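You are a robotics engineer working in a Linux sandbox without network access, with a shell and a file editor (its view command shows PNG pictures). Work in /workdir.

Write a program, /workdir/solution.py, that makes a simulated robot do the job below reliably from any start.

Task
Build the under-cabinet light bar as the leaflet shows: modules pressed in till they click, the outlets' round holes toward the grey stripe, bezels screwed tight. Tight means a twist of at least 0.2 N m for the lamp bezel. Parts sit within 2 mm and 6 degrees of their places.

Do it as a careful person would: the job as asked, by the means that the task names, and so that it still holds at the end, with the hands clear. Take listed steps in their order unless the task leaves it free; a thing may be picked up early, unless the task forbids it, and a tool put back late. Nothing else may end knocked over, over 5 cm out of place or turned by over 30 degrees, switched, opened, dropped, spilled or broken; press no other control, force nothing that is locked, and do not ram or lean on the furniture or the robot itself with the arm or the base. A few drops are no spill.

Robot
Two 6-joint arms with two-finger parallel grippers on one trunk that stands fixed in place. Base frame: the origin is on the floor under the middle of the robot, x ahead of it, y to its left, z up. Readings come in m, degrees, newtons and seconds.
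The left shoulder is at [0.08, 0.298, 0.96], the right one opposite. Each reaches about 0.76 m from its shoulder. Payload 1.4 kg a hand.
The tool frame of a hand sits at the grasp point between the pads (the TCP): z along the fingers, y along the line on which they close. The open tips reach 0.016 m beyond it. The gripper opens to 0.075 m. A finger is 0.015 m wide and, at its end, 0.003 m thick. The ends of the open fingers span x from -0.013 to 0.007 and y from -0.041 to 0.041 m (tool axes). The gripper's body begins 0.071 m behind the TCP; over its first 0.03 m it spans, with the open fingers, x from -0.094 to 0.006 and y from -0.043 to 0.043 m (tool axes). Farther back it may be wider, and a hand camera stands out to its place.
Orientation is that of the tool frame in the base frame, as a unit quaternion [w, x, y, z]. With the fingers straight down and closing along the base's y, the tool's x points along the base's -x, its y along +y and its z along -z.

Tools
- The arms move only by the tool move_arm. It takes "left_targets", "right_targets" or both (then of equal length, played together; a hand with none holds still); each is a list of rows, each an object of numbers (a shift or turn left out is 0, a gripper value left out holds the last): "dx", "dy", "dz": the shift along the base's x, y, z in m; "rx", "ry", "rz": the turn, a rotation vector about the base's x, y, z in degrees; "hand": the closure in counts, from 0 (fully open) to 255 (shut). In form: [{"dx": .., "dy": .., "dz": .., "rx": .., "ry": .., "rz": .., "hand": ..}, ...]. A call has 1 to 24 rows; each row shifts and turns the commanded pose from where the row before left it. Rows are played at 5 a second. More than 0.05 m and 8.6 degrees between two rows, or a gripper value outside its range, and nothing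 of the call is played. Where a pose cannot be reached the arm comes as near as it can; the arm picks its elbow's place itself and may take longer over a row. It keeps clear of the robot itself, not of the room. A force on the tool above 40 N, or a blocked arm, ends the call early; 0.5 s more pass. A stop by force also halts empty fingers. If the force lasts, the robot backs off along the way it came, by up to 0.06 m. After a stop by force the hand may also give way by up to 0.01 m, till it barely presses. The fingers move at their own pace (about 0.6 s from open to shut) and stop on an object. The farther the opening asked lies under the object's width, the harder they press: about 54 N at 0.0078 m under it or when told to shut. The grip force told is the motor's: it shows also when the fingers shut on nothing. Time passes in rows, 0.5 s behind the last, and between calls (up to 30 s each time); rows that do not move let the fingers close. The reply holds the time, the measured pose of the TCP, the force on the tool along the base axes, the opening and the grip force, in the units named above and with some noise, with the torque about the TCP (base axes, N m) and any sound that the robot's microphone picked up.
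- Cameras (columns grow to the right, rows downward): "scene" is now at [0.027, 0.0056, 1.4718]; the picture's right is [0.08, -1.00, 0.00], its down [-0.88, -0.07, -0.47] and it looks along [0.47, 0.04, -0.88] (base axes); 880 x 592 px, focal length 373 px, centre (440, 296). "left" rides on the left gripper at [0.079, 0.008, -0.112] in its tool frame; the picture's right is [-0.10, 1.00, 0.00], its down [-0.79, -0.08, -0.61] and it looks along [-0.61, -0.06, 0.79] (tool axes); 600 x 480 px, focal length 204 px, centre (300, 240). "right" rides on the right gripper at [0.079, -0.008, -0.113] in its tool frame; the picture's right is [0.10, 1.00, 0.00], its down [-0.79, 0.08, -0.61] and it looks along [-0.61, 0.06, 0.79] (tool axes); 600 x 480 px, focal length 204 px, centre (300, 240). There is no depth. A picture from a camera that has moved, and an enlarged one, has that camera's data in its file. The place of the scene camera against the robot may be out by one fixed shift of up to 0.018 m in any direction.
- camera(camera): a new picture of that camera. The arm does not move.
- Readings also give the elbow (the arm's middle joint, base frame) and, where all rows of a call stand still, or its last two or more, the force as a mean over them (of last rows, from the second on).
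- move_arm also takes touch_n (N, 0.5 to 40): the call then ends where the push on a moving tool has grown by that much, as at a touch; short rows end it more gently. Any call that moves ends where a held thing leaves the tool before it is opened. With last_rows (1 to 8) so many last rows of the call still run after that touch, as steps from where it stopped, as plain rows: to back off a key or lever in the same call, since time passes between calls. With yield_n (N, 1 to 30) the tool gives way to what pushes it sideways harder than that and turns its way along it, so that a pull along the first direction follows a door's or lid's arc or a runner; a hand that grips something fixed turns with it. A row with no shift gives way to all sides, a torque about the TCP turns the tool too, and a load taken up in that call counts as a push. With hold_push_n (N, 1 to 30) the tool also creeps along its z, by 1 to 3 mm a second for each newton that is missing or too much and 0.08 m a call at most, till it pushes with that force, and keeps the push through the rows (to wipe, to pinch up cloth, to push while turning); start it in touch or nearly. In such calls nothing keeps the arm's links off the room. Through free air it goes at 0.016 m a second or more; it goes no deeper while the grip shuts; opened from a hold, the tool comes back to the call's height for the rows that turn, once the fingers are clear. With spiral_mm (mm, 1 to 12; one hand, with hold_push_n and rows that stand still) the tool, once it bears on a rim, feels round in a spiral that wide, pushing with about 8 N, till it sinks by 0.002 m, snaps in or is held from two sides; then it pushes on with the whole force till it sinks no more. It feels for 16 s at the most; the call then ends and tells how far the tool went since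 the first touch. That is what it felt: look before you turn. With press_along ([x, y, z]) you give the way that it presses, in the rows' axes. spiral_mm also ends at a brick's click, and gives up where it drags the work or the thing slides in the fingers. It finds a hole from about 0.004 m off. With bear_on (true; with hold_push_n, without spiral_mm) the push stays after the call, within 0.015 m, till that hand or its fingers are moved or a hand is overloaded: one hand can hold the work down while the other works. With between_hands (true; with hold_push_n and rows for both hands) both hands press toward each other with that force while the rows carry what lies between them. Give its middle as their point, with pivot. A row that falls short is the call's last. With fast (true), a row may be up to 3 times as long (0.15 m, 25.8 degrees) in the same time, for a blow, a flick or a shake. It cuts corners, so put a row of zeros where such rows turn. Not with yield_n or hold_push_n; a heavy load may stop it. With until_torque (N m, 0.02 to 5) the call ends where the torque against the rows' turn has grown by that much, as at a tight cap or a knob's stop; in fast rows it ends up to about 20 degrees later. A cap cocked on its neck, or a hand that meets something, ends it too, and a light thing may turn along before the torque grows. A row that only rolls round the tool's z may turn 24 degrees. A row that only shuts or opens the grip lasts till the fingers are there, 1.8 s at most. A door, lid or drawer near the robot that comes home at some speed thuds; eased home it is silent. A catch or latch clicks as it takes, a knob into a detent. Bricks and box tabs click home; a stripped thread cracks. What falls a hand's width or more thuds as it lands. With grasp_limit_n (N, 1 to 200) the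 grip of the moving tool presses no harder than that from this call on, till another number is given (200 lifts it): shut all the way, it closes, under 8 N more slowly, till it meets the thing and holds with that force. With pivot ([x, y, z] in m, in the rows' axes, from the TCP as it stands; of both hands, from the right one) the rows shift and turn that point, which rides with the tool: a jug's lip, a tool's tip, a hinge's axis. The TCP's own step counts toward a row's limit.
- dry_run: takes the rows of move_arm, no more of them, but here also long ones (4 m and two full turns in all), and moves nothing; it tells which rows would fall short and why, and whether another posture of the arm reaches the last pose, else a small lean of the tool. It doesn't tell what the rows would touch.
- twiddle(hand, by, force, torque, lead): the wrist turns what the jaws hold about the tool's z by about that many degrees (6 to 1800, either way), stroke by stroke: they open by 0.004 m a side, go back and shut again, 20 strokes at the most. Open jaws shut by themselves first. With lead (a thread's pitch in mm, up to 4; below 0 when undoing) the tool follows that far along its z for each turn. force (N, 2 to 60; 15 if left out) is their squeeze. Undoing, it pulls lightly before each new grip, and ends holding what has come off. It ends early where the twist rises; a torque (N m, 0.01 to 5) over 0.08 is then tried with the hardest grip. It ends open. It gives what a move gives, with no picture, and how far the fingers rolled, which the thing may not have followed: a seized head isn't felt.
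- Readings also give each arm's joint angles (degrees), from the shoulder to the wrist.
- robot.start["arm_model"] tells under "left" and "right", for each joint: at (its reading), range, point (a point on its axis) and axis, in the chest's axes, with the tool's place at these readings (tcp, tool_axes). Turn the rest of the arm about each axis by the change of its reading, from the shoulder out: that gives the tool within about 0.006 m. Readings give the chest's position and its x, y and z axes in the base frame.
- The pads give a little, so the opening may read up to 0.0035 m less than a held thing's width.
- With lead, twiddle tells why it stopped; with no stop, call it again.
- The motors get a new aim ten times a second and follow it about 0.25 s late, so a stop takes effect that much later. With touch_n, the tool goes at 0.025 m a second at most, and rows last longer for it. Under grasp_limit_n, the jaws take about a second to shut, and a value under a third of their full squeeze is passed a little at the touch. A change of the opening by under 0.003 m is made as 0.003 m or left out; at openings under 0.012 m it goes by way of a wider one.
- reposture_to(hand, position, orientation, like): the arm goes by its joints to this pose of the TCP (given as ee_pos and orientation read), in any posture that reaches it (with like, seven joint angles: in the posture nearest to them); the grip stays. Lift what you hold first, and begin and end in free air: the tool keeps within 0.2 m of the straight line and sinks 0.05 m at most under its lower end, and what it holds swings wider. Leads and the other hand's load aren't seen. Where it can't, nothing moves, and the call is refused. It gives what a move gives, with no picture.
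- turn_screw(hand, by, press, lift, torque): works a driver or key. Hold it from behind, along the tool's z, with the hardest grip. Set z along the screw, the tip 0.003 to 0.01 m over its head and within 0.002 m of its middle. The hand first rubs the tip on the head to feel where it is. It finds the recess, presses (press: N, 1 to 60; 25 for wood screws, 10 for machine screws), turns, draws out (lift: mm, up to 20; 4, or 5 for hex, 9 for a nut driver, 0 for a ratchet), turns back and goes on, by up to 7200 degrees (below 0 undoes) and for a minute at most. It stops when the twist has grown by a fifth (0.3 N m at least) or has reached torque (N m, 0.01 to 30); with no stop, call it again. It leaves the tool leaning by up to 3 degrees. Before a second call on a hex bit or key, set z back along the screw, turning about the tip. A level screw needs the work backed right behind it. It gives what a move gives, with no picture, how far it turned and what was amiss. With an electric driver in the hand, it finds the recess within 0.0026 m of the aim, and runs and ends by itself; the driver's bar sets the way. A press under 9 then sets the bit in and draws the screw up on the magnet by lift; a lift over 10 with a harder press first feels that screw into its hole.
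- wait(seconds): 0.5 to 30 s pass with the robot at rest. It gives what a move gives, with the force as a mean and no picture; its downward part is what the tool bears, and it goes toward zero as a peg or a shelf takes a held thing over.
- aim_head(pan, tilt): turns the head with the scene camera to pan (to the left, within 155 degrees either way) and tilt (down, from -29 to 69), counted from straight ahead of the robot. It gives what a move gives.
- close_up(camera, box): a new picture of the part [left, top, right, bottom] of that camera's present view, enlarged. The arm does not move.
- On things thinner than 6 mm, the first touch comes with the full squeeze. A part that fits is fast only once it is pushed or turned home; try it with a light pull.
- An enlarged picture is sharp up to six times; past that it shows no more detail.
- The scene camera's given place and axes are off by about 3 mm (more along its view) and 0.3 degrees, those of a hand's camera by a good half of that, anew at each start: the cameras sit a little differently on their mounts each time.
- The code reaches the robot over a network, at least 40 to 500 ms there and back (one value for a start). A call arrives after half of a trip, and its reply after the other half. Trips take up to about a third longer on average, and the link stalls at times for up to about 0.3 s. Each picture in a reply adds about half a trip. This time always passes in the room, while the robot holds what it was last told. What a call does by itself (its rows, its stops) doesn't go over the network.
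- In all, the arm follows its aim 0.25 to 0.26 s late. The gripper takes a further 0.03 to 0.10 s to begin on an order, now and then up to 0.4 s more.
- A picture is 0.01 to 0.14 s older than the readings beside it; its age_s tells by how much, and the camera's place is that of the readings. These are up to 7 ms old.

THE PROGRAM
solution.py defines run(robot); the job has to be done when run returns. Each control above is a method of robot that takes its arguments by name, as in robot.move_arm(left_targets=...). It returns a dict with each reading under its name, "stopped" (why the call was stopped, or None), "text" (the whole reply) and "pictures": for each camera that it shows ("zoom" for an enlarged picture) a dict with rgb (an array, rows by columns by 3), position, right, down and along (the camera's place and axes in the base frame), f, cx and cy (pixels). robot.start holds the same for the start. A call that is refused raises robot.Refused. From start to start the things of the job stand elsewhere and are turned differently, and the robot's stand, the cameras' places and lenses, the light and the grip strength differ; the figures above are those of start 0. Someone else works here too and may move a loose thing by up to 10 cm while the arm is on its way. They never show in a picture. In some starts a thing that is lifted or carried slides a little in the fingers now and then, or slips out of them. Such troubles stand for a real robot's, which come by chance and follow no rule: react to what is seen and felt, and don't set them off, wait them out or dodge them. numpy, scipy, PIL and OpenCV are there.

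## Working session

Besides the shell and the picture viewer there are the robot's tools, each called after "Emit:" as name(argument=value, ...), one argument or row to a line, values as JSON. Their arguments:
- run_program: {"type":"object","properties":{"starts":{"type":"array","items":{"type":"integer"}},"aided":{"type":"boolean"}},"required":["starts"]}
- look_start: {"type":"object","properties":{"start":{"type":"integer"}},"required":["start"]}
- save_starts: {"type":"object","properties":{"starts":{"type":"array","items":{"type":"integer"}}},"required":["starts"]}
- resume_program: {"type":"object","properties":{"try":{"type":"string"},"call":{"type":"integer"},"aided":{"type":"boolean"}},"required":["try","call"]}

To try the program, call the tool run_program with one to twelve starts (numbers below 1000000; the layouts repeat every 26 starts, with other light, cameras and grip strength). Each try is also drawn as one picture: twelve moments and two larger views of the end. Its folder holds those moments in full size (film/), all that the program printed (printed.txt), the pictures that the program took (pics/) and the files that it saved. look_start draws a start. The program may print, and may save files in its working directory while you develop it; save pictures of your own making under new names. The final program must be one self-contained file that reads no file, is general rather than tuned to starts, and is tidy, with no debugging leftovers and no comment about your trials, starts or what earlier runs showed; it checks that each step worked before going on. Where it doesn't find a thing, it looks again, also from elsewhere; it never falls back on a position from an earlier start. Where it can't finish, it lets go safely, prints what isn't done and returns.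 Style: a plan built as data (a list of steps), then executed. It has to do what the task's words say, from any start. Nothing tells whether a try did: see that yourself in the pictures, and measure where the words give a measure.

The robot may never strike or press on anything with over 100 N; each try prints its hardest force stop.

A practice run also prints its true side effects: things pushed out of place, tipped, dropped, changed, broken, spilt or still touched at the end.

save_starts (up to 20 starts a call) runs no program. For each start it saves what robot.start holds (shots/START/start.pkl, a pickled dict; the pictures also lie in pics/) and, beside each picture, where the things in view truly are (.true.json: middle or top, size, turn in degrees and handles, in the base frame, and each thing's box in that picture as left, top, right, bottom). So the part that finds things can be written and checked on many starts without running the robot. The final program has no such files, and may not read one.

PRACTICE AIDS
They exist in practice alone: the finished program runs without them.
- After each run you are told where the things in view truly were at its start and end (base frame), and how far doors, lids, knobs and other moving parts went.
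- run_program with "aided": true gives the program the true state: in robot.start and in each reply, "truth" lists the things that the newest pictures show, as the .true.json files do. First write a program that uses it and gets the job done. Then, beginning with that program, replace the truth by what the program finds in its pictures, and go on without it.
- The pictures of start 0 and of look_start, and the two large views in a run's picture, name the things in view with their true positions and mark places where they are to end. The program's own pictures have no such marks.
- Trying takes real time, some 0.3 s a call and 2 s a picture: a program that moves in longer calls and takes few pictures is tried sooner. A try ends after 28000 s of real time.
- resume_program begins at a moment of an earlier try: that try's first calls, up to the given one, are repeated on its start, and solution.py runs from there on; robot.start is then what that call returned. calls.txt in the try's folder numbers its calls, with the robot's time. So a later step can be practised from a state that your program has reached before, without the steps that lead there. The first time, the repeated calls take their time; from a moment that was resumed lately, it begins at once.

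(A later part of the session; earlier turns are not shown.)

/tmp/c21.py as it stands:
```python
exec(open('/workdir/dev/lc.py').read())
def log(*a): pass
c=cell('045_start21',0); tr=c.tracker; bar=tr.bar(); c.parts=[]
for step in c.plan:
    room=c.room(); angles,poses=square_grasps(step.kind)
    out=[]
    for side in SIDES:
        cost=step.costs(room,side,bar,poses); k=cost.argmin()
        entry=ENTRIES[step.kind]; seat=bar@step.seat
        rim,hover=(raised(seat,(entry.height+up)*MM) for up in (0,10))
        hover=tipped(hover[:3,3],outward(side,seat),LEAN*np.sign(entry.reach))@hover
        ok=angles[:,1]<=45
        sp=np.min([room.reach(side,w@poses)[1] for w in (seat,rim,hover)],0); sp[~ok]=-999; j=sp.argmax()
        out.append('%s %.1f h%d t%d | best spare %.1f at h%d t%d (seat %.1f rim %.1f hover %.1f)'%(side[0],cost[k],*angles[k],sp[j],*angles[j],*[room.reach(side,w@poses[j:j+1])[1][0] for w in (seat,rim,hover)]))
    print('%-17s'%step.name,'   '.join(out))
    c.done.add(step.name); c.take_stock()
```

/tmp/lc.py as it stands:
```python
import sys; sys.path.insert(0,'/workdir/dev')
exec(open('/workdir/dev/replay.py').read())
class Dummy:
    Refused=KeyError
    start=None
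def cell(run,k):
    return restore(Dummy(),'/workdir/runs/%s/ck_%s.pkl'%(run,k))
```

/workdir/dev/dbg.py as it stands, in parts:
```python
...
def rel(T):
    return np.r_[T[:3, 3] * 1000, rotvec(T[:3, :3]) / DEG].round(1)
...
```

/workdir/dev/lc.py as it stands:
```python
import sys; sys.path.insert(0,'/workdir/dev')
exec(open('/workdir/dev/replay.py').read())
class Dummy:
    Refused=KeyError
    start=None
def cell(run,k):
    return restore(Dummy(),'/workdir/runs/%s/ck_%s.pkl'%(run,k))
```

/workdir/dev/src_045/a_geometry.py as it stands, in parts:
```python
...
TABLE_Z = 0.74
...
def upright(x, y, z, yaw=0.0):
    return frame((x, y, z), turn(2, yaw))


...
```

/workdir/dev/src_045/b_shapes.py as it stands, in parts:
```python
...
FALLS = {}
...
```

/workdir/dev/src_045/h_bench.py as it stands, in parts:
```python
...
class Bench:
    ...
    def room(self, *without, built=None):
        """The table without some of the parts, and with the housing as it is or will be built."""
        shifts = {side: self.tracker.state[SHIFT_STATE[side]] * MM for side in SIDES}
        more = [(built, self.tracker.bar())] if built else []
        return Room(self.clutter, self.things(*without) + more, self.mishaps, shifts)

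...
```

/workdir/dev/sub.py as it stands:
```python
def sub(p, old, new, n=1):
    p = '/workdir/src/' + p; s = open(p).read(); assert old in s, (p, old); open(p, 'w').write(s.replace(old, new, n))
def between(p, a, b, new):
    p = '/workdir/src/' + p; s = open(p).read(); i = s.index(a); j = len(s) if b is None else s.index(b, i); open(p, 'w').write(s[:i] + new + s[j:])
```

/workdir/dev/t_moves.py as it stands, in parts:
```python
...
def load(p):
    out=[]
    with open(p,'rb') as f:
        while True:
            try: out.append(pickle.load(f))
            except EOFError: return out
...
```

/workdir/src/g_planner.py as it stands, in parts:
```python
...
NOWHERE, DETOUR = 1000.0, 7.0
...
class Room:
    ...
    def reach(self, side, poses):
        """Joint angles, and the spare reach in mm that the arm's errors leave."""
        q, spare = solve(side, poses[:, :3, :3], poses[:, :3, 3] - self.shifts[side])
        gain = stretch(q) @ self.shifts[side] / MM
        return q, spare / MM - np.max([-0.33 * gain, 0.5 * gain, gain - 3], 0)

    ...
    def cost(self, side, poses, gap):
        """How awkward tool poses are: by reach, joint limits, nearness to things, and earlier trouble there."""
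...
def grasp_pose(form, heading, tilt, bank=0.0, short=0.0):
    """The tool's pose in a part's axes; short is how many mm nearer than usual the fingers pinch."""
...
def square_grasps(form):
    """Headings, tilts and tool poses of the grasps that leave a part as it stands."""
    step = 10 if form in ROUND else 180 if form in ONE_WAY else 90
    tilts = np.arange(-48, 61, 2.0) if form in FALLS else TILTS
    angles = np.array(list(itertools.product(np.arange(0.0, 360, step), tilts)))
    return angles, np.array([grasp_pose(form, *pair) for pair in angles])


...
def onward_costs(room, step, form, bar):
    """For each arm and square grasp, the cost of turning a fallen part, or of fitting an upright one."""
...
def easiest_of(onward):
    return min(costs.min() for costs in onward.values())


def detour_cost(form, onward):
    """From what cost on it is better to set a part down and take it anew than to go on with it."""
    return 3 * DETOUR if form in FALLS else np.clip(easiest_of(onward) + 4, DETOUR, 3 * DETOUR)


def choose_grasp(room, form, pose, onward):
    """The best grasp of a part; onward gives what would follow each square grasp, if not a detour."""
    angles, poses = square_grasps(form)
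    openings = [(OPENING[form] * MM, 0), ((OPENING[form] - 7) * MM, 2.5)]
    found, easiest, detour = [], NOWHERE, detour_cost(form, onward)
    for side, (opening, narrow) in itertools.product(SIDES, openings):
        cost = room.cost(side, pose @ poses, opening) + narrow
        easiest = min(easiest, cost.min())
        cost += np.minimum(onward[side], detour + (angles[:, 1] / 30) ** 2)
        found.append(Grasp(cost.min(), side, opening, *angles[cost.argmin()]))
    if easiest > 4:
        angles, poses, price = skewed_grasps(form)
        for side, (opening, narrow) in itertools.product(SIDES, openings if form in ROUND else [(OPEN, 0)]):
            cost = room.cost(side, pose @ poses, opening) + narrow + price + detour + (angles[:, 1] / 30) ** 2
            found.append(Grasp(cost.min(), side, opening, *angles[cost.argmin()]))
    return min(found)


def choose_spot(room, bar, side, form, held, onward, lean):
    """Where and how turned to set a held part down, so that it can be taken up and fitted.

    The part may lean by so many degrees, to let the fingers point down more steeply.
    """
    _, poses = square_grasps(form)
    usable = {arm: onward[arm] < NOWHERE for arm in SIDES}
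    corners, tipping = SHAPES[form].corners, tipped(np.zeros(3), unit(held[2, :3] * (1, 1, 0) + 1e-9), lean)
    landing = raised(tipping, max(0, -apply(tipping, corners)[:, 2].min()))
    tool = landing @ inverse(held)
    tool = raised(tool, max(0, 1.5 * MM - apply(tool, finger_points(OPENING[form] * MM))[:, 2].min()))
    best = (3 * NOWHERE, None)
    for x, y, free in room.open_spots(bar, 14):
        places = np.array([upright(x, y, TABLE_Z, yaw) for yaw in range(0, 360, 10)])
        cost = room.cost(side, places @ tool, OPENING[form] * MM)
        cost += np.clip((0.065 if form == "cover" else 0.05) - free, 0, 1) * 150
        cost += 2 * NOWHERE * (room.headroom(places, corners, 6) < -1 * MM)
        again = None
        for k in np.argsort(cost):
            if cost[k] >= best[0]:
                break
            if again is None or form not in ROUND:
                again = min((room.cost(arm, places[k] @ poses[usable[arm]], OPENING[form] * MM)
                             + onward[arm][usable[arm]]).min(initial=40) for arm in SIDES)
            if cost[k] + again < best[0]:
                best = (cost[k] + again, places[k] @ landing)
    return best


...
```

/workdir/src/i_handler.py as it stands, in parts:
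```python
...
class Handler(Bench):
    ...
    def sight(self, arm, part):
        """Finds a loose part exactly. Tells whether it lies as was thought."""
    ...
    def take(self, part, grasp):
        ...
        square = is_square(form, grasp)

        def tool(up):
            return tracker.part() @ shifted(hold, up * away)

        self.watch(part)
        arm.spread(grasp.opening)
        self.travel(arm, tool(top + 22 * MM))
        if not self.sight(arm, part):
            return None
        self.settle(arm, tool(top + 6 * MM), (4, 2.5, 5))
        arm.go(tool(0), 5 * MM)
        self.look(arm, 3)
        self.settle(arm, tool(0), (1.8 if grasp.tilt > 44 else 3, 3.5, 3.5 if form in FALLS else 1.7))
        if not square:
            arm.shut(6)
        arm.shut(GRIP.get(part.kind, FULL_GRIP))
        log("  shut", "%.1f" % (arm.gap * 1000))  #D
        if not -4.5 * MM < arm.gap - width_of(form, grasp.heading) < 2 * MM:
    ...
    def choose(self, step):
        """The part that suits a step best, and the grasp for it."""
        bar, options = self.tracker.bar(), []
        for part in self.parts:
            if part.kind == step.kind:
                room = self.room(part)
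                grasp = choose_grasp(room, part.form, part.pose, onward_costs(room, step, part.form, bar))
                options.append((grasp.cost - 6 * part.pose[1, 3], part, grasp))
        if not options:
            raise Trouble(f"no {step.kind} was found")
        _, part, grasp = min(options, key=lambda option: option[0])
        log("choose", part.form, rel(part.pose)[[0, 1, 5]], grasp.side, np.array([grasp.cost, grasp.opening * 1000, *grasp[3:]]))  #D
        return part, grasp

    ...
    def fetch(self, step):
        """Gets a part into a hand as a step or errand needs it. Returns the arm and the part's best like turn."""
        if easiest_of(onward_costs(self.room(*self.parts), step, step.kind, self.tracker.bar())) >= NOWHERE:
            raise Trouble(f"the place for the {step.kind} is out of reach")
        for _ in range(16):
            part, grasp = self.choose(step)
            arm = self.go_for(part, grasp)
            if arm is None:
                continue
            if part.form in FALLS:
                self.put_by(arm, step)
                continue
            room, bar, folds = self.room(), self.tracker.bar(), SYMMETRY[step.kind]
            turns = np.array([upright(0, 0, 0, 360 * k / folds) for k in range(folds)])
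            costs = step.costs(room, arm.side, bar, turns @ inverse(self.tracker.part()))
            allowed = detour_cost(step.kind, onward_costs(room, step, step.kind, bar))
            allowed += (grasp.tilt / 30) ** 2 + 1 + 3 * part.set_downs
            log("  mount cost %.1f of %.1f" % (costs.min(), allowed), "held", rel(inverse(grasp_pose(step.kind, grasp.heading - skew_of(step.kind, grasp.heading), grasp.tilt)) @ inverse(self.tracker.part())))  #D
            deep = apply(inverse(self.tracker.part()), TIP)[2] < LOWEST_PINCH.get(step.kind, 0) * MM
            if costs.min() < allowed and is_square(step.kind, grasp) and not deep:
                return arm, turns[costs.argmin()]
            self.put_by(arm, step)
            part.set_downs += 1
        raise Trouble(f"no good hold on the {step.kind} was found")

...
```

```bash
cd /workdir; cat > /tmp/edit49b.py <<'EOF'
exec(open('/workdir/dev/sub.py').read())
between('g_planner.py', "def detour_cost(", "    angles, poses = square_grasps(form)\n    openings", '''def detour_cost(form, onward, set_downs):
    """From what cost on it is better to set a part down once more and take it anew than to go on with it."""
    return 3 * set_downs + (3 * DETOUR if form in FALLS else np.clip(easiest_of(onward) + 4, DETOUR, 8 * DETOUR))


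def choose_grasp(room, form, pose, onward, set_downs=0):
    """The best grasp of a part; onward gives what would follow each square grasp, if not a detour."""
''')
sub('g_planner.py', "found, easiest, detour = [], NOWHERE, detour_cost(form, onward)", "found, easiest, detour = [], NOWHERE, detour_cost(form, onward, set_downs)")
sub('g_planner.py', "+ onward[arm][usable[arm]]).min(initial=40)", "+ onward[arm][usable[arm]]).min(initial=70)")
sub('i_handler.py', '''                grasp = choose_grasp(room, part.form, part.pose, onward_costs(room, step, part.form, bar))
''', '''                onward = onward_costs(room, step, part.form, bar)
                grasp = choose_grasp(room, part.form, part.pose, onward, part.set_downs)
''')
sub('i_handler.py', '''            allowed = detour_cost(step.kind, onward_costs(room, step, step.kind, bar))
            allowed += (grasp.tilt / 30) ** 2 + 1 + 3 * part.set_downs
''', '''            allowed = detour_cost(step.kind, onward_costs(room, step, step.kind, bar), part.set_downs)
            allowed += (grasp.tilt / 30) ** 2 + 1
''')
sub('i_handler.py', '''        if not self.sight(arm, part):
            return None
''', '''        if not self.sight(arm, part) or self.room().reach(arm.side, tool(0)[None])[1] < 2:
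            return None
''')
EOF
python /tmp/edit49b.py; sed -n 5,47p runs/048_start47/out.txt | cut -c1-160
cat > /tmp/c47.py <<'EOF'
exec(open('/workdir/dev/lc.py').read())
def log(*a): pass
for k in (0,'t1'):
    c=cell('048_start47',k); tr=c.tracker
    part=[p for p in c.parts if p.kind=='usb'][0]
    hold=grasp_pose('usb',180,54)
    for pose in (part.pose, upright(.6979,-.2841,TABLE_Z,142.5), upright(.7,-.287,TABLE_Z,141)):
        print(k, rel(pose), c.room().reach('right',(pose@hold)[None])[1], c.room(part).cost('right',(pose@hold)[None],.056))
EOF
python /tmp/c47.py; cat dev/t_plan.py
```

```text
  30 ===== USB module
  30 choose usb [ 695.5 -279.8  150. ] right [ 26.1  56.  180.   54.    0.    0. ]
  36   look 0.84 [-8.2 -0.8 -0.   0.   0.  -8.9] bar 0.82 [624.8  20.4   0. ]
  36   sighted usb [-8.2 -0.8 -0.  -0.   0.  -8.9] facing 1.00
  36   settle [-17.8  -8.9  -3.4]
  37   settle [-12.7 -20.  -38.1]
  39   settle [-0.8 -5.7  7. ]
  40   settle [-6.5 -6.2  0. ]
  41   settle [-5.4 -4.4 -6.1]
  43   settle [-5.7 -6.2  2.2]
  44   settle [-3.9 -4.8  3.8]
  46   look 0.87 [-7. -0. -0. -0.  0. -9.]
  46   settle [-5.2 -8.   5. ]
  47   settle [-4.3 -7.1  7.4]
  48   settle [-4.2 -7.   6.2]
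  49   settle [-5.7 -7.3  4.4]
  50   settle [-7.6 -8.6 -0.6]
  51   settle [-7.9 -9.  -2.5]
  53   settle [-6.3 -7.5  7.7]
USB module: the right hand doesn't come to rest where it should
  54 CKPT t1 t=95
  67 head: bar 0.93 0.93 [624.   20.5  -0. ] [624.   20.5  -0. ]
  67 survey 17 usb(697,-284) lamp(506,217) lamp(541,292) lamp(774,263) reflector(464,-119) reflector(480,122) reflector(458,40) lens(480,-209) lens(481,-305) le
  67   stray? 659 -276 busy 0.161  0.23  on end 0.19  on its other end 0.23  on its back 0.24  on its face 0.27  upside down 0.20
  67   stray? 758 -316 busy 0.165  0.53  on end 0.40  on its other end 0.50  on its back 0.33  on its face 0.39  upside down 0.40
  67   stray? 559 -172 busy 0.160  0.14  on end 0.09  on its other end 0.11  on its back 0.22  on its face 0.23  upside down 0.15
  67   stray? 521 -244 busy 0.156  0.16  on end 0.15  on its other end 0.14  on its back 0.19  on its face 0.20  upside down 0.12
  67   stray? 816 -385 busy 0.157  0.41  on end 0.29  on its other end 0.30  on its back 0.25  on its face 0.30  upside down 0.37
  67 survey 1 usb(697,-284) lamp(506,217) lamp(541,292) lamp(774,263) reflector(464,-119) reflector(480,122) reflector(458,40) lens(480,-209) lens(481,-305) len
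  67 ===== USB module
  67 choose usb [ 697.9 -284.1  142.5] right [ 26.9  75.  247.5  54.   -5.    0. ]
  70   ** stopped in row 21 (right hand): the arm was blocked; the commanded pose is now the measured one
USB module: the right arm was stopped: stopped in row 21 (right hand): the arm was blocked; the commanded pose is now the measured one
  70 CKPT t2 t=142
  81 head: bar 0.93 0.93 [624.   20.5  -0. ] [624.   20.5  -0. ]
  81 survey 17 usb(698,-284) lamp(506,217) lamp(541,292) lamp(774,263) reflector(464,-119) reflector(458,40) reflector(480,122) lens(480,-209) lens(481,-305) le
  81   stray? 659 -276 busy 0.163  0.23  on end 0.20  on its other end 0.23  on its back 0.24  on its face 0.27  upside down 0.20
  81   stray? 758 -316 busy 0.166  0.53  on end 0.40  on its other end 0.50  on its back 0.33  on its face 0.39  upside down 0.40
  81   stray? 559 -172 busy 0.160  0.14  on end 0.09  on its other end 0.11  on its back 0.22  on its face 0.23  upside down 0.15
  81   stray? 520 -248 busy 0.157  0.19  on end 0.15  on its other end 0.13  on its back 0.18  on its face 0.20  upside down 0.13
  81   stray? 815 -385 busy 0.156  0.40  on end 0.30  on its other end 0.30  on its back 0.25  on its face 0.30  upside down 0.37
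  81 survey 1 usb(698,-284) lamp(506,217) lamp(541,292) lamp(774,263) reflector(464,-119) reflector(458,40) reflector(480,122) lens(480,-209) lens(481,-305) len
  81 ===== USB module
0 [ 695.5 -279.8  740.     0.     0.   150. ] [22.3] [1.9]
0 [ 697.9 -284.1  740.     0.     0.   142.5] [7.] [1011.6]
0 [ 700. -287.  740.    0.    0.  141.] [2.4] [1013.1]
t1 [ 703.  -283.1  740.    -0.     0.   141.1] [-6.4] [1013.1]
t1 [ 697.9 -284.1  740.     0.     0.   142.5] [1.7] [1013.1]
t1 [ 700. -287.  740.    0.    0.  141.] [-2.9] [1013.1]
exec(open('/workdir/dev/lc.py').read())
cells=pickle.load(open('/workdir/dev/cells.pkl','rb')); rng=np.random.default_rng(int(sys.argv[1]))
import builtins
def log(*a): pass
for s in sorted(cells):
    if len(sys.argv)>2 and str(s) not in sys.argv[2:]: continue
    name,st,cov,M=cells[s]; c=cell(name,0); tr=c.tracker; tr.state,tr.cov=st.copy(),cov; t=time.time(); msg=[]
    c.parts=[Part(p.kind,M@p.pose@upright(0,0,0,rng.uniform(0,360) if int(sys.argv[1]) else 0),checked=True) for p in c.parts]; c.mishaps=[]
    c.leaflet=M@c.leaflet; bar=tr.bar()
    def tag(p,g): return '%s%s%d'%(p.kind[:3],g.side[0].upper(),g.tilt)+('' if is_square(p.form,g) else '[s%d b%d -%d]'%(skew_of(p.form,g.heading),g.bank,g.short))+('(%.0f)'%g.cost if g.cost>11 else '')
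    def put(p,g,step):
        gp=grasp_pose(p.kind,g.heading-skew_of(p.kind,g.heading),g.tilt,0,g.short); r=c.room(p); on=onward_costs(r,step,p.form,bar)
        for lean in (0,6,12,20):
            cost,place=choose_spot(r,bar,g.side,p.kind,inverse(gp),on,lean)
            if cost<NOWHERE: break
        msg.append(tag(p,g)+'>'+('%.0f'%cost if cost>6 else '')+('L%d'%lean if lean else ''))
        if place is not None: p.pose=upright(*place[:2,3],TABLE_Z,yaw_of(place))
    for step in c.plan:
        if step.kind in ('lamp','reflector'):
            for _ in range(6):
                p,g=next(c.hemmed_in(),(None,None))
                if p is None: break
                if g.cost>=NOWHERE: msg.append('g:%s:FAIL'%p.kind); p.pose=upright(.3,0,.74); continue
                msg.append('g:'); put(p,g,next(x for x in reversed(c.plan) if x.kind==p.kind))
        for hop in range(4):
            p,g=c.choose(step); r=c.room(p); on=onward_costs(r,step,p.form,bar)
            if g.cost>=NOWHERE: msg.append('%s:FAIL'%p.kind); break
            gp=grasp_pose(p.kind,g.heading-skew_of(p.kind,g.heading),g.tilt)
            mc=step.costs(r,g.side,bar,np.array([upright(0,0,0,a)@gp for a in np.arange(SYMMETRY[p.kind])*360/SYMMETRY[p.kind]])).min()
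            if mc<detour_cost(p.kind,on)+(g.tilt/30)**2+1+3*hop and is_square(p.form,g): msg.append(tag(p,g)+('m%.0f'%mc if mc>4 else '')); break
            put(p,g,step)
        c.parts.remove(p); c.done.add(step.name); c.take_stock()
    print(s,'%.0fs'%(time.time()-t),st[[57,60]],*msg,flush=True)
```

```bash
cd /workdir; sed -i 's/tool(0)\[None\])\[1\] < 2:/tool(0)[None])[1] < 3:/' src/i_handler.py; sed -i 's/detour_cost(p.kind,on)+(g.tilt\/30)\*\*2+1+3\*hop/detour_cost(p.kind,on,p.set_downs)+(g.tilt\/30)**2+1/; s/            put(p,g,step)$/            put(p,g,step); p.set_downs+=1/' dev/t_plan.py; python - <<'EOF'
import pickle
exec(open('/workdir/dev/lc.py').read())
cells=pickle.load(open('/workdir/dev/cells.pkl','rb')); print(sorted(cells))
EOF
nproc; (time timeout 550 python dev/t_plan.py 0 0 1 2 3 4 5 > /tmp/p1.txt 2>&1 &) ; (timeout 550 python dev/t_plan.py 0 6 7 8 9 10 11 12 > /tmp/p2.txt 2>&1 &); timeout 550 python dev/t_plan.py 0 13 14 15 16 17 18 19 21 > /tmp/p3.txt 2>&1; sleep 20; cat /tmp/p1.txt /tmp/p2.txt /tmp/p3.txt
```

```text
[0, 1, 2, 3, 4, 5, 6, 7, 8, 9, 10, 11, 12, 13, 14, 15, 16]
2
Traceback (most recent call last):
  File "/workdir/dev/t_plan.py", line 21, in <module>
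    p,g=next(c.hemmed_in(),(None,None))
        ~~~~^^^^^^^^^^^^^^^^^^^^^^^^^^^
  File "/workdir/src/i_handler.py", line 253, in hemmed_in
    now, later = self.any_grasp(part), self.any_grasp(part, built=STACKS)
                 ~~~~~~~~~~~~~~^^^^^^
  File "/workdir/src/i_handler.py", line 222, in any_grasp
    return choose_grasp(self.room(part, *without, built=built), part.form, part.pose, dict.fromkeys(SIDES, 0))
  File "/workdir/src/g_planner.py", line 294, in choose_grasp
    found, easiest, detour = [], NOWHERE, detour_cost(form, onward, set_downs)
                                          ~~~~~~~~~~~^^^^^^^^^^^^^^^^^^^^^^^^^
  File "/workdir/src/g_planner.py", line 287, in detour_cost
    return 3 * set_downs + (3 * DETOUR if form in FALLS else np.clip(easiest_of(onward) + 4, DETOUR, 8 * DETOUR))
                                                                     ~~~~~~~~~~^^^^^^^^
  File "/workdir/src/g_planner.py", line 282, in easiest_of
    return min(costs.min() for costs in onward.values())
  File "/workdir/src/g_planner.py", line 282, in <genexpr>
    return min(costs.min() for costs in onward.values())
               ^^^^^^^^^
AttributeError: 'int' object has no attribute 'min'
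Traceback (most recent call last):
  File "/workdir/dev/t_plan.py", line 21, in <module>
    p,g=next(c.hemmed_in(),(None,None))
        ~~~~^^^^^^^^^^^^^^^^^^^^^^^^^^^
  File "/workdir/src/i_handler.py", line 253, in hemmed_in
    now, later = self.any_grasp(part), self.any_grasp(part, built=STACKS)
                 ~~~~~~~~~~~~~~^^^^^^
  File "/workdir/src/i_handler.py", line 222, in any_grasp
    return choose_grasp(self.room(part, *without, built=built), part.form, part.pose, dict.fromkeys(SIDES, 0))
  File "/workdir/src/g_planner.py", line 294, in choose_grasp
    found, easiest, detour = [], NOWHERE, detour_cost(form, onward, set_downs)
                                          ~~~~~~~~~~~^^^^^^^^^^^^^^^^^^^^^^^^^
  File "/workdir/src/g_planner.py", line 287, in detour_cost
    return 3 * set_downs + (3 * DETOUR if form in FALLS else np.clip(easiest_of(onward) + 4, DETOUR, 8 * DETOUR))
                                                                     ~~~~~~~~~~^^^^^^^^
  File "/workdir/src/g_planner.py", line 282, in easiest_of
    return min(costs.min() for costs in onward.values())
  File "/workdir/src/g_planner.py", line 282, in <genexpr>
    return min(costs.min() for costs in onward.values())
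               ^^^^^^^^^
AttributeError: 'int' object has no attribute 'min'
Traceback (most recent call last):
  File "/workdir/dev/t_plan.py", line 21, in <module>
    p,g=next(c.hemmed_in(),(None,None))
        ~~~~^^^^^^^^^^^^^^^^^^^^^^^^^^^
  File "/workdir/src/i_handler.py", line 253, in hemmed_in
    now, later = self.any_grasp(part), self.any_grasp(part, built=STACKS)
                 ~~~~~~~~~~~~~~^^^^^^
  File "/workdir/src/i_handler.py", line 222, in any_grasp
    return choose_grasp(self.room(part, *without, built=built), part.form, part.pose, dict.fromkeys(SIDES, 0))
  File "/workdir/src/g_planner.py", line 294, in choose_grasp
    found, easiest, detour = [], NOWHERE, detour_cost(form, onward, set_downs)
                                          ~~~~~~~~~~~^^^^^^^^^^^^^^^^^^^^^^^^^
  File "/workdir/src/g_planner.py", line 287, in detour_cost
    return 3 * set_downs + (3 * DETOUR if form in FALLS else np.clip(easiest_of(onward) + 4, DETOUR, 8 * DETOUR))
                                                                     ~~~~~~~~~~^^^^^^^^
  File "/workdir/src/g_planner.py", line 282, in easiest_of
    return min(costs.min() for costs in onward.values())
  File "/workdir/src/g_planner.py", line 282, in <genexpr>
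    return min(costs.min() for costs in onward.values())
               ^^^^^^^^^
AttributeError: 'int' object has no attribute 'min'
real	0m4.249s
user	0m3.101s
sys	0m0.394s
```

```bash
cd /workdir; sed -i 's/return min(costs.min() for costs in onward.values())/return min(np.min(costs) for costs in onward.values())/' src/g_planner.py; (timeout 560 python dev/t_plan.py 0 0 1 2 3 4 5 6 7 8 > /tmp/p1.txt 2>&1 &) ; timeout 560 python dev/t_plan.py 0 9 10 11 12 13 14 15 16 > /tmp/p3.txt 2>&1; sleep 15; cat /tmp/p1.txt /tmp/p3.txt; diff <(cat dev/src_045/*.py) <(cat src/*.py)
```

```text
0 6s [-4.4  1.3] covL0> covL9 covR33[s30 b11 -0]> covR15 outL27 outR15> outL18 usbL30 swiR45m5 lamL18 lamL30 lamR27 refL12 refL33 refR21 lenL12 lenL18 lenR21 bezL12 bezL30 bezL42
1 4s [12.  -9.9] covL27 covR0> covR15 outL18 outR39> outL21 usbR42 swiL42m5 lamL15 lamL24 lamR27 refL12 refL27 refR18 lenL12 lenL24 lenR21 bezL18 bezL21 bezL39
2 7s [-10.   4.] covL18[s-7 b-11 -0]> covL12 covR9 outL24 outR33> outL30 usbR51> usbR30 swiR24 g: bezL42> lamL21 lamL33 lamR39 refL12 refL27 refR36 lenL15 lenR27 lenR39 bezL15 bezL36 bezR15
3 6s [-1.3  9.6] covL9 covR42 outL27> outL15 outR0> outL18 usbR58[s-7 b-5 -3](16)> usbL30 swiR39 lamL15 lamL21 lamL39 refL12 refL15 refR21 lenL12 lenL18 lenR21 bezL12 bezL30 bezR24
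4 3s [-13.6   0.8] covL15 covR9 outR36> outL30 outR33> outR42 usbR33 swiR21 lamL24 lamR30 lamR18 refL18 refR24 refR12 lenL18 lenR24 lenR12 bezL27 bezR24 bezR39
5 6s [2.8 3. ] covL24 covR6 outR33 outR30> outR36 usbR15 swiR18 g:lens:FAIL lamL24 lamR24 lamR15 refL18 refR18 refL30> refR12 lenL18 lenR18 lenR27 bezR42 bezR30 bezL54> bezR12
6 4s [16.1  7.8] covL3 covR51> covR12 outL33 outR42> outL33 usbR42 swiR30 lamL15 lamL27 lamR24 refL12 refL18 refR15 lenL12 lenL21 lenR18 bezL12 bezL24 bezL39
7 4s [ -5.4 -15.5] covR0> covL24 covL46[s-30 b0 -0](11)> covR24 outL39 outR45(12)>7 outL42m5 usbR48(14)> usbR39 swiR36 g:bezel:FAIL lamL30 lamR42 lamR30 refL24 refR36 refR24 lenL24 lenR36 lenR24 bezL27 bezR39 bezL48> bezR27
8 4s [ 4.8 -8.4] covL18 covR33[s30 b23 -0](13)> covR21 outL30 outL33 usbR42 swiR33m4 lamL27 lamL39 lamR33 refL21 refL33 refR24 lenL21 lenR39m4 lenR27 bezL21 bezL60(11)> bezL33 bezR52(17)> bezR27
9 10s [  3.8 -13.9] covL18 covR27 outR48(13)> outL27 outR57[s15 b-5 -0](14)> outL30 usbR45m6 swiR45m5 g: bezL51> g: bezL39> lamL27 lamL36 lamL0> lamR36 refL18 refL27 refR30 lenL21 lenL45m5 lenR36 bezL21 bezL42 bezR33
10 5s [-26.9  -4.2] covL-3> covL27 covR0> covR21 outL9> outL45 outR46[s22 b0 -0](17)>7 outL45m7 usbR45> usbR36 swiR33 g: bezR51> g: bezL51> g:bezel:FAIL lamL39 lamR42 lamR27 refL30 refR33 refR21 lenL27 lenR33 lenR36 bezL33 bezR36 bezR24
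11 3s [-1.9 -2. ] covL12 covR54(12)> covR12 outL27 outL45m5 usbR45m4 swiR21 lamL21 lamR30 lamR18 refL15 refR24 refR12 lenL15 lenR27 lenR24 bezL18 bezR24 bezR12
12 5s [11.  16.9] covL18 covR42> covR24 outR15> outL24 outR21> outL27 usbL39 swiL45m4 g: lenR54[s0 b-3 -0](21)> lamL24 lamL30 lamR36 refL18 refL24 refR30 lenL18 lenL45m5 lenR39 bezL39 bezL45 bezL45
13 8s [ 9.3 -7.6] covL39 covR55[s-37 b-11 -0](14)> covR24 outR12> outL27 outR55[s22 b0 -3](15)> outL30 usbR61[s7 b-15 -11](32)>8 usbL45 swiR42 g: bezL48> lamL24 lamL36 lamR33 refL18 refL27 refR27 lenL18 lenL27 lenR27 bezL42 bezL30 bezL45m5
14 4s [6.2 6.1] covL12 covR0> covR9 outR42 outR33> outL39m4 usbR21 swiR-6 lamL24 lamR24 lamR15 refL18 refR18 refR12 lenL39 lenR18 lenR12 bezL30 bezR21 bezL57(11)> bezR12
15 4s [-15.4 -16.3] covL12 covR46[s22 b0 -0]> covR15 outL39m6 outR3> outL30 usbR36 swiR-6> swiR30 g: bezR45> lamL21 lamL39 lamR24 refL15 refL27 refR18 lenL15 lenR33 lenR45m5 bezL18 bezL30 bezR18
16 6s [-13.4  -1.7] covL-3> covL12 covR0> covR15 outL57(14)> outL18 outR46[s-22 b-5 -3](14)> outL21 usbR39m4 swiR42m5 lamL18 lamL42 lamL54[s0 b-5 -0](17)> lamR27 refL12 refL18 refR21 lenL12 lenL21 lenR21 bezL21 bezL21 bezL39
882a883
> MOST_PUSH = 36
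905c906
<         self.friction = FRICTION.copy()
---
>         self.friction, self.safe_strain = FRICTION.copy(), 0.93
1032,1033c1033,1034
<     def firm_push(self, pose, point, force):
<         """The straightest push with this downward force that the soft joints can give, if there is one."""
---
>     def firm_push(self, pose, point, force, most_slant):
>         """The straightest push with this downward force that doesn't strain the soft joints till the arm stops."""
1035,1036c1036,1037
<         for slant in np.arange(0, 0.46, 0.05):
<             push = force * (DOWN + slant * away)
---
> 
>         def strain(push):
1038,1040c1039,1042
<             if distance < 0.122 and angle < 18:
<                 return push
<         return None
---
>             return max(distance / 0.125, angle / 18, self.safe_strain)
> 
>         pushes = [force * (DOWN + slant * away) for slant in np.linspace(0, most_slant, 13)]
>         return min((push * min(1, MOST_PUSH / norm(push)) for push in pushes), key=strain)
1585a1588,1606
> def ways_in(room, side, kind, seat, poses):
>     """The directions in which a part can slide into its seat, with their costs for tool poses in its axes.
> 
>     A module slides along one of the outward diagonals; the second is less direct, but needs less reach.
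>     """
>     entry, leads, costs = ENTRIES[kind], [outward(side, seat)], []
>     if kind in MODULES:
>         leads = [seat[:3, :3] @ unit(np.sign(leads[0] @ seat[:3, :3]) * (1, sign, 0)) for sign in (1, -1)]
>     gap = 42 * MM if kind in MODULES else width_of(kind, 0) + 6 * MM
>     home = room.cost(side, raised(seat, 14.5 * MM if kind == "cover" else 0) @ poses, gap)
>     rim, hover = (raised(seat, (entry.height + up) * MM) for up in (0, 10))
>     for lead, price in zip(leads, (0, 1.5)):
>         ways = rim @ poses, tipped(hover[:3, 3], lead, LEAN * np.sign(entry.reach)) @ hover @ poses
>         spare = np.min([room.reach(side, way)[1] for way in ways], 0)
>         costs.append(np.max([home, *(room.reach_cost(side, way) for way in ways)], 0)
>                      + price + np.interp(spare, (12, 20, 32, 45), (3, 1.5, 0.5, 0)))
>     return leads, np.array(costs)
> 
> 
1591,1599c1612
<         seat = raised(bar @ self.seat, 14.5 * MM if self.kind == "cover" else 0)
<         gap = 42 * MM if self.kind in MODULES else width_of(self.kind, 0) + 6 * MM
<         entry = ENTRIES[self.kind]
<         rim, hover = (raised(bar @ self.seat, (entry.height + up) * MM) for up in (0, 10))
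<         hover = tipped(hover[:3, 3], outward(side, seat), LEAN * np.sign(entry.reach)) @ hover
<         ways = rim @ poses, hover @ poses
<         cost = np.max([room.cost(side, seat @ poses, gap), *(room.reach_cost(side, way) for way in ways)], 0)
<         spare = np.min([room.reach(side, way)[1] for way in ways], 0)
<         cost += np.interp(spare, (12, 20, 32, 45), (3, 1.5, 0.5, 0))
---
>         _, costs = ways_in(room, side, self.kind, bar @ self.seat, poses)
1601c1614
<         return cost + ((tilt - 12) / 18) ** 2 + NOWHERE * (tilt > 46)
---
>         return costs.min(0) + ((tilt - 12) / 18) ** 2 + np.interp(tilt, (45.5, 47, 55, 56), (0, 8, 14, NOWHERE))
1666,1668c1679,1681
< def detour_cost(form, onward):
<     """From what cost on it is better to set a part down and take it anew than to go on with it."""
<     return 3 * DETOUR if form in FALLS else np.clip(min(map(np.min, onward.values())) + 4, DETOUR, 3 * DETOUR)
---
> def easiest_of(onward):
>     return min(np.min(costs) for costs in onward.values())
> 
1669a1683,1685
> def detour_cost(form, onward, set_downs):
>     """From what cost on it is better to set a part down once more and take it anew than to go on with it."""
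>     return 3 * set_downs + (3 * DETOUR if form in FALLS else np.clip(easiest_of(onward) + 4, DETOUR, 8 * DETOUR))
1671c1687,1688
< def choose_grasp(room, form, pose, onward):
---
> 
> def choose_grasp(room, form, pose, onward, set_downs=0):
1675c1692
<     found, easiest, detour = [], NOWHERE, detour_cost(form, onward)
---
>     found, easiest, detour = [], NOWHERE, detour_cost(form, onward, set_downs)
1712c1729
<                              + onward[arm][usable[arm]]).min(initial=40) for arm in SIDES)
---
>                              + onward[arm][usable[arm]]).min(initial=70) for arm in SIDES)
2059c2076
<         if not self.sight(arm, part):
---
>         if not self.sight(arm, part) or self.room().reach(arm.side, tool(0)[None])[1] < 3:
2165c2182,2183
<                 grasp = choose_grasp(room, part.form, part.pose, onward_costs(room, step, part.form, bar))
---
>                 onward = onward_costs(room, step, part.form, bar)
>                 grasp = choose_grasp(room, part.form, part.pose, onward, part.set_downs)
2219a2238,2239
>         if easiest_of(onward_costs(self.room(*self.parts), step, step.kind, self.tracker.bar())) >= NOWHERE:
>             raise Trouble(f"the place for the {step.kind} is out of reach")
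2231,2232c2251,2252
<             allowed = detour_cost(step.kind, onward_costs(room, step, step.kind, bar))
<             allowed += (grasp.tilt / 30) ** 2 + 1 + 3 * part.set_downs
---
>             allowed = detour_cost(step.kind, onward_costs(room, step, step.kind, bar), part.set_downs)
>             allowed += (grasp.tilt / 30) ** 2 + 1
2250c2270
<                     if min(map(np.min, onward_costs(sweep.room, sweep, sweep.kind, bar).values())) < 25:
---
>                     if easiest_of(onward_costs(sweep.room, sweep, sweep.kind, bar)) < 25:
2373,2375c2393,2395
<         lead, inboard = outward(arm.side, tracker.bar() @ seat), np.zeros(3)
<         if kind in MODULES:
<             lead = axes @ unit(np.sign(lead @ axes) * (1, 1, 0))
---
>         leads, costs = ways_in(self.room(), arm.side, kind, tracker.bar() @ seat, inverse(tracker.part())[None])
>         lead, inboard = leads[costs.argmin()], np.zeros(3)
>         log("  lead", lead, costs.ravel())  #D
2444,2445c2464
<             harder = arm.firm_push(pose, point, force)
<             if self.clicks > clicks or force > most or harder is None:
---
>             if self.clicks > clicks or force > most:
2446a2466
>             harder = arm.firm_push(pose, point, force, 0.6 if self.held else 0.45)
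2447a2468,2469
>                 log("  BLOCKED", force, harder, arm.safe_strain)  #D
>                 arm.safe_strain = max(0.6, 0.85 * arm.safe_strain)
2528,2529c2550,2552
<         if not self.clicks:
<             self.press(arm, self.tool_for(self.tracker.bar() @ seat), self.tracker.part()[:3, 3])
---
>         for _ in range(2):
>             if not self.clicks and self.entered(arm, kind, seat, 1.5):
>                 self.press(arm, self.tool_for(self.tracker.bar() @ seat), self.tracker.part()[:3, 3])
```

```bash
cd /workdir; cat dev/build.py | head -60; python /tmp/c21.py; python dev/build.py --dev && python -m py_compile solution.py && wc -l solution.py && tail -30 solution.py; rm -rf dev/src_049; cp -r src dev/src_049
```

```text
"""python dev/build.py [out]  -> final file;  python dev/build.py --dev 'body of run' -> self-contained file with logs"""
import glob,re,sys
dev='--dev' in sys.argv
out=[]
for f in sorted(glob.glob('/workdir/src/[a-z]_*.py')):
    out.append(''.join(l for l in open(f) if dev or not l.rstrip().endswith('#D')).strip('\n'))
s='\n\n\n'.join(out)+'\n'
if dev:
    body=sys.argv[2] if len(sys.argv)>2 else 'full(robot)'
    s+='\n\n'+open('/workdir/dev/dbg.py').read()+'\n\ndef run(robot):\n'+''.join('    '+l+'\n' for l in body.split('\n'))
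else:
    bad=re.findall(r'.*(?<![.\w])(?:log|rel|shown|keep|moves|ckpt|stash)\(.*',s); assert not bad, bad
compile(s,'solution.py','exec')
open(sys.argv[1] if len(sys.argv)>1 and not dev else '/workdir/solution.py','w').write(s); print(len(s.split('\n')),'lines')
left end cover    l 0.9 h0 t27 | best spare 113.6 at h0 t45 (seat 115.5 rim 113.6 hover 142.2)   r 1017.0 h0 t21 | best spare -161.2 at h0 t45 (seat -159.5 rim -161.2 hover -131.6)
right end cover   l 1017.1 h180 t21 | best spare -110.9 at h180 t45 (seat -109.3 rim -110.9 hover -81.3)   r 2.0 h180 t36 | best spare 74.6 at h180 t45 (seat 76.7 rim 74.6 hover 103.3)
first outlet      l 2.9 h180 t42 | best spare 50.8 at h180 t45 (seat 87.0 rim 84.8 hover 50.8)   r 1017.6 h180 t21 | best spare -114.8 at h180 t45 (seat -79.1 rim -81.1 hover -114.8)
second outlet     l 4.3 h180 t45 | best spare 31.7 at h180 t45 (seat 67.8 rim 65.6 hover 31.7)   r 1017.5 h180 t24 | best spare -83.6 at h180 t45 (seat -47.8 rim -49.9 hover -83.6)
USB module        l 22.0 h180 t54 | best spare -34.1 at h180 t45 (seat 1.6 rim -0.4 hover -34.1)   r 17.0 h180 t48 | best spare -15.0 at h180 t45 (seat 21.1 rim 18.9 hover -15.0)
switch            l 1014.5 h180 t60 | best spare -64.8 at h180 t45 (seat -29.2 rim -31.1 hover -64.8)   r 6.5 h180 t45 | best spare 5.8 at h180 t45 (seat 42.1 rim 39.8 hover 5.8)
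left lamp         l 2.1 h350 t36 | best spare 75.2 at h350 t45 (seat 107.6 rim 107.0 hover 75.2)   r 1017.0 h40 t24 | best spare -121.2 at h40 t45 (seat -89.7 rim -90.1 hover -121.2)
middle lamp       l 5.3 h330 t45 | best spare 20.3 at h330 t45 (seat 52.3 rim 51.8 hover 20.3)   r 23.9 h30 t54 | best spare -26.2 at h30 t45 (seat 5.8 rim 5.3 hover -26.2)
right lamp        l 1017.1 h320 t24 | best spare -71.6 at h320 t45 (seat -40.1 rim -40.5 hover -71.6)   r 3.8 h10 t45 | best spare 34.4 at h10 t45 (seat 66.8 rim 66.2 hover 34.4)
left reflector    l 1.1 h350 t30 | best spare 105.9 at h350 t45 (seat 106.5 rim 105.9 hover 132.7)   r 1016.4 h40 t24 | best spare -91.0 at h40 t45 (seat -90.6 rim -91.0 hover -64.4)
middle reflector  l 3.0 h330 t42 | best spare 50.8 at h330 t45 (seat 51.3 rim 50.8 hover 77.4)   r 15.7 h30 t48 | best spare 4.3 at h30 t45 (seat 4.7 rim 4.3 hover 30.9)
right reflector   l 1011.9 h320 t60 | best spare -41.3 at h320 t45 (seat -41.0 rim -41.3 hover -14.8)   r 2.4 h10 t39 | best spare 65.1 at h10 t45 (seat 65.6 rim 65.1 hover 91.8)
left lens         l 1.6 h350 t27 | best spare 103.2 at h350 t45 (seat 105.5 rim 104.8 hover 103.2)   r 1016.6 h40 t24 | best spare -93.0 at h40 t45 (seat -91.2 rim -91.8 hover -93.0)
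middle lens       l 4.6 h330 t42 | best spare 48.4 at h330 t45 (seat 50.5 rim 49.8 hover 48.4)   r 18.7 h40 t51 | best spare 1.9 at h30 t45 (seat 3.9 rim 3.3 hover 1.9)
right lens        l 1013.5 h320 t60 | best spare -43.3 at h320 t45 (seat -41.6 rim -42.2 hover -43.3)   r 4.2 h0 t39 | best spare 62.4 at h10 t45 (seat 64.7 rim 64.0 hover 62.4)
left bezel        l 1.4 h350 t33 | best spare 97.1 at h350 t45 (seat 105.8 rim 99.4 hover 97.1)   r 1016.7 h40 t24 | best spare -97.4 at h40 t45 (seat -91.1 rim -95.7 hover -97.4)
middle bezel      l 3.4 h330 t42 | best spare 43.0 at h330 t45 (seat 50.7 rim 45.1 hover 43.0)   r 17.5 h30 t51 | best spare -3.3 at h30 t45 (seat 4.1 rim -1.4 hover -3.3)
right bezel       l 1014.1 h320 t60 | best spare -47.9 at h320 t45 (seat -41.5 rim -46.2 hover -47.9)   r 2.8 h10 t39 | best spare 56.5 at h10 t45 (seat 64.9 rim 58.7 hover 56.5)
2945 lines
2944 solution.py
        k = 18 - sum(cell.needed.values()); cell.done = {s.name for s in cell.plan[:k]}; cell.informed = cell.calibrated = True; cell.take_stock()
    return cell
def truth(robot, *names, camera='scene'):
    for t in robot.camera(camera=camera).get('truth', []):
        if any(n in t['name'] for n in names): log('   T', t['name'], t['centre'], t['yaw'], t['tilt'], {k: v for k, v in t.items() if k not in ('name', 'centre', 'size', 'yaw', 'tilt', 'foot_top_z', 'box')})
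def quiet():
    """keeps the tool's reply short: the log goes to out.txt"""
    sys.stdout = open('out.txt', 'w', buffering=1)
def moves(arm, before, path, rest):
    with open('moves.pkl', 'ab') as f: pickle.dump((_dev['robot'].n, arm.side, before, np.array(path), rest, arm.q, arm.aim, arm.lag, arm.friction), f)
def full(robot, last=None, c=None):
    quiet(); _dev['last'] = last
    try:
        if c is None: c = Builder(Counted(robot), make_plan())
        c.build(); c.withdraw(); log('FINISHED' if not c.open_steps() else 'GAVE UP')
    except SystemExit: pass
    except BaseException:
        print(traceback.format_exc()); ckpt(c, 'end')
    return c
def again(robot, folder, k, last=None):
    return full(robot, last, restore(robot, '/workdir/runs/%s/ck_%s.pkl' % (folder, k)))
def stash(cell, part, picture):
    tr = cell.tracker
    with open('exam_%04d.pkl' % _dev['robot'].n, 'wb') as f:
        pickle.dump(dict(state=tr.state, cov=tr.cov, mounts=tr.mounts, done=[s.name for s in cell.done_steps()], form=part.form, pose=part.pose, camera=picture.camera, hand=picture.hand,
                         data=dict(rgb=picture.rgb, f=picture.f, cx=picture.centre[0], cy=picture.centre[1], position=picture.read[:3, 3], right=picture.read[:3, 0], down=picture.read[:3, 1], along=picture.read[:3, 2])), f)


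def run(robot):
    full(robot)
```

Emit:
run_program(
  starts=[24,25,73,87],
)

```text
start 24: the program ran to its end; ended at 1749 s after 1049 calls; force stops 0; side effects: none; picture: runs/049_start24/film.png
truly, at the start (base frame, m): reflector middle [0.425, -0.177, 0.746], turned -118.0 degrees; frosted lens middle [0.292, -0.299, 0.746], turned -172.0 degrees; reflector middle [0.383, 0.008, 0.746], turned -87.0 degrees; frosted lens middle [0.508, -0.407, 0.746], turned -98.0 degrees; reflector middle [0.384, 0.112, 0.746], turned 69.0 degrees; frosted lens middle [0.639, -0.155, 0.746], turned 116.0 degrees; end cover middle [0.417, -0.309, 0.755], turned -146.0 degrees; end cover middle [0.359, 0.256, 0.755], turned -26.0 degrees; lamp module middle [0.58, 0.246, 0.75], turned -155.0 degrees; lamp bezel middle [0.617, 0.126, 0.759], turned -3.0 degrees; lamp bezel middle [0.349, -0.088, 0.759], turned -156.0 degrees; lamp module middle [0.432, -0.057, 0.75], turned 17.0 degrees; lamp bezel middle [0.643, -0.071, 0.759], turned -49.0 degrees; outlet module middle [0.342, -0.226, 0.756], turned 174.0 degrees; charger module middle [0.575, -0.364, 0.756], turned -178.0 degrees; switch module middle [0.655, -0.26, 0.756], turned -53.0 degrees
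truly, at the end (base frame, m): frosted lens middle [0.527, 0.141, 0.802], turned -131.0 degrees; reflector middle [0.526, -0.031, 0.794], turned -98.0 degrees; frosted lens middle [0.526, -0.031, 0.802], turned -60.0 degrees; frosted lens middle [0.526, -0.202, 0.802], turned 110.0 degrees; end cover middle [0.526, -0.254, 0.758], turned -90.0 degrees; end cover middle [0.527, 0.193, 0.758], turned 90.0 degrees; lamp bezel middle [0.527, 0.141, 0.793], turned 1.0 degrees; lamp module middle [0.527, -0.031, 0.783], turned 142.0 degrees; lamp bezel middle [0.527, -0.031, 0.793], turned -164.0 degrees; lamp bezel middle [0.527, -0.203, 0.793], turned -59.0 degrees; outlet module middle [0.527, 0.079, 0.768], turned -91.0 degrees; outlet module middle [0.527, 0.031, 0.768], turned -90.0 degrees; charger module middle [0.527, -0.093, 0.768], turned -90.0 degrees; switch module middle [0.527, -0.141, 0.768], turned -90.0 degrees; blue border tile middle [0.437, 0.523, 0.745], turned 2.0 degrees; yellow border tile middle [0.437, 0.467, 0.745], turned -1.0 degrees

start 25: the program ran to its end; ended at 2001 s after 1338 calls; force stops 0; side effects: none; picture: runs/049_start25/film.png
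truly, at the start (base frame, m): reflector middle [0.449, -0.049, 0.746], turned -120.0 degrees; frosted lens middle [0.466, 0.107, 0.746], turned 102.0 degrees; reflector middle [0.396, 0.291, 0.746], turned 92.0 degrees; frosted lens middle [0.412, -0.144, 0.746], turned -52.0 degrees; reflector middle [0.343, 0.169, 0.746], turned -105.0 degrees; frosted lens middle [0.746, -0.252, 0.746], turned -61.0 degrees; end cover middle [0.594, -0.321, 0.755], turned -33.0 degrees; end cover middle [0.634, 0.304, 0.755], turned -136.0 degrees; lamp module middle [0.505, 0.333, 0.75], turned -45.0 degrees; lamp bezel middle [0.685, 0.147, 0.759], turned -92.0 degrees; lamp module middle [0.48, 0.229, 0.75], turned -81.0 degrees; lamp bezel middle [0.738, 0.292, 0.759], turned 80.0 degrees; lamp module middle [0.364, 0.057, 0.75], turned 133.0 degrees; lamp bezel middle [0.703, 0.039, 0.759], turned 36.0 degrees; outlet module middle [0.42, -0.273, 0.756], turned -100.0 degrees; outlet module middle [0.698, -0.129, 0.756], turned 166.0 degrees
truly, at the end (base frame, m): frosted lens middle [0.574, 0.192, 0.802], turned 117.0 degrees; frosted lens middle [0.573, 0.02, 0.802], turned -43.0 degrees; frosted lens middle [0.572, -0.152, 0.802], turned -41.0 degrees; end cover middle [0.571, -0.203, 0.758], turned -90.0 degrees; end cover middle [0.575, 0.244, 0.758], turned 90.0 degrees; lamp bezel middle [0.574, 0.192, 0.793], turned -81.0 degrees; lamp bezel middle [0.571, -0.152, 0.793], turned 13.0 degrees; lamp bezel middle [0.573, 0.02, 0.793], turned 6.0 degrees; outlet module middle [0.573, 0.13, 0.768], turned -90.0 degrees; outlet module middle [0.573, 0.082, 0.768], turned -91.0 degrees; charger module middle [0.572, -0.042, 0.768], turned 90.0 degrees; switch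 module middle [0.572, -0.09, 0.768], turned -89.0 degrees; yellow border tile middle [0.487, 0.517, 0.745], turned -1.0 degrees; blue border tile middle [0.487, 0.573, 0.745], turned 2.0 degrees; blue border tile middle [0.487, 0.461, 0.745], turned -2.0 degrees; yellow border tile middle [0.488, 0.405, 0.745], turned 0.0 degrees

start 73: the program ran to its end; ended at 1776 s after 1001 calls; force stops 0; side effects: none; picture: runs/049_start73/film.png
truly, at the start (base frame, m): reflector middle [0.482, 0.122, 0.746], turned -116.0 degrees; frosted lens middle [0.728, 0.101, 0.746], turned 33.0 degrees; reflector middle [0.46, 0.04, 0.746], turned 17.0 degrees; frosted lens middle [0.482, -0.306, 0.746], turned -36.0 degrees; reflector middle [0.466, -0.12, 0.746], turned 135.0 degrees; frosted lens middle [0.481, -0.21, 0.746], turned -40.0 degrees; end cover middle [0.781, -0.271, 0.755], turned -109.0 degrees; end cover middle [0.374, 0.065, 0.755], turned -121.0 degrees; lamp module middle [0.774, 0.263, 0.75], turned 94.0 degrees; lamp bezel middle [0.743, -0.076, 0.759], turned 4.0 degrees; lamp module middle [0.507, 0.217, 0.75], turned -33.0 degrees; lamp bezel middle [0.426, 0.211, 0.759], turned 156.0 degrees; lamp module middle [0.542, 0.292, 0.75], turned 138.0 degrees; lamp bezel middle [0.747, 0.009, 0.759], turned 1.0 degrees; outlet module middle [0.362, -0.198, 0.756], turned -92.0 degrees; outlet module middle [0.436, -0.043, 0.756], turned 135.0 degrees
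truly, at the end (base frame, m): reflector middle [0.482, 0.122, 0.746], turned -116.0 degrees; frosted lens middle [0.701, 0.097, 0.746], turned 38.0 degrees; reflector middle [0.46, 0.04, 0.746], turned 17.0 degrees; frosted lens middle [0.482, -0.306, 0.746], turned -36.0 degrees; reflector middle [0.466, -0.12, 0.746], turned 135.0 degrees; frosted lens middle [0.481, -0.21, 0.746], turned -40.0 degrees; end cover middle [0.626, -0.204, 0.758], turned -90.0 degrees; end cover middle [0.625, 0.243, 0.758], turned 90.0 degrees; lamp module middle [0.734, 0.238, 0.75], turned 93.0 degrees; lamp bezel middle [0.704, -0.049, 0.759], turned 5.0 degrees; lamp module middle [0.507, 0.217, 0.75], turned -33.0 degrees; lamp bezel middle [0.426, 0.211, 0.759], turned 156.0 degrees; lamp module middle [0.542, 0.292, 0.75], turned 138.0 degrees; lamp bezel middle [0.747, 0.009, 0.759], turned 1.0 degrees; outlet module middle [0.626, 0.13, 0.768], turned -90.0 degrees; outlet module middle [0.626, 0.082, 0.768], turned -90.0 degrees

start 87: the program ran to its end; ended at 1985 s after 1180 calls; force stops 0; side effects: none; picture: runs/049_start87/film.png
truly, at the start (base frame, m): reflector middle [0.391, 0.141, 0.746], turned 143.0 degrees; frosted lens middle [0.429, 0.035, 0.746], turned -136.0 degrees; reflector middle [0.398, 0.246, 0.746], turned -73.0 degrees; frosted lens middle [0.489, -0.202, 0.746], turned 107.0 degrees; reflector middle [0.397, -0.152, 0.746], turned -155.0 degrees; frosted lens middle [0.655, -0.244, 0.746], turned -80.0 degrees; end cover middle [0.386, -0.037, 0.755], turned -103.0 degrees; end cover middle [0.317, 0.162, 0.755], turned -17.0 degrees; lamp module middle [0.432, 0.311, 0.75], turned -164.0 degrees; lamp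 bezel middle [0.71, 0.353, 0.759], turned 22.0 degrees; lamp module middle [0.326, 0.429, 0.75], turned 86.0 degrees; lamp bezel middle [0.674, 0.22, 0.759], turned 75.0 degrees; lamp bezel middle [0.67, 0.034, 0.759], turned 175.0 degrees; outlet module middle [0.689, -0.154, 0.756], turned -150.0 degrees; outlet module middle [0.678, -0.07, 0.756], turned 124.0 degrees; charger module middle [0.464, -0.138, 0.756], turned 110.0 degrees
truly, at the end (base frame, m): frosted lens middle [0.565, 0.247, 0.802], turned -107.0 degrees; frosted lens middle [0.565, 0.075, 0.802], turned 146.0 degrees; reflector middle [0.565, -0.097, 0.795], turned -149.0 degrees; frosted lens middle [0.565, -0.097, 0.802], turned -61.0 degrees; end cover middle [0.565, -0.149, 0.758], turned -90.0 degrees; end cover middle [0.564, 0.299, 0.758], turned 90.0 degrees; lamp module middle [0.564, -0.097, 0.784], turned 119.0 degrees; lamp bezel middle [0.564, 0.075, 0.793], turned 4.0 degrees; lamp bezel middle [0.564, -0.097, 0.793], turned 3.0 degrees; lamp bezel middle [0.565, 0.247, 0.793], turned 170.0 degrees; outlet module middle [0.564, 0.185, 0.768], turned -90.0 degrees; outlet module middle [0.564, 0.137, 0.768], turned -90.0 degrees; charger module middle [0.564, 0.013, 0.768], turned 90.0 degrees; switch module middle [0.564, -0.035, 0.768], turned 90.0 degrees; blue border tile middle [0.487, 0.511, 0.745], turned -2.0 degrees; yellow border tile middle [0.487, 0.567, 0.745], turned -1.0 degrees
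```

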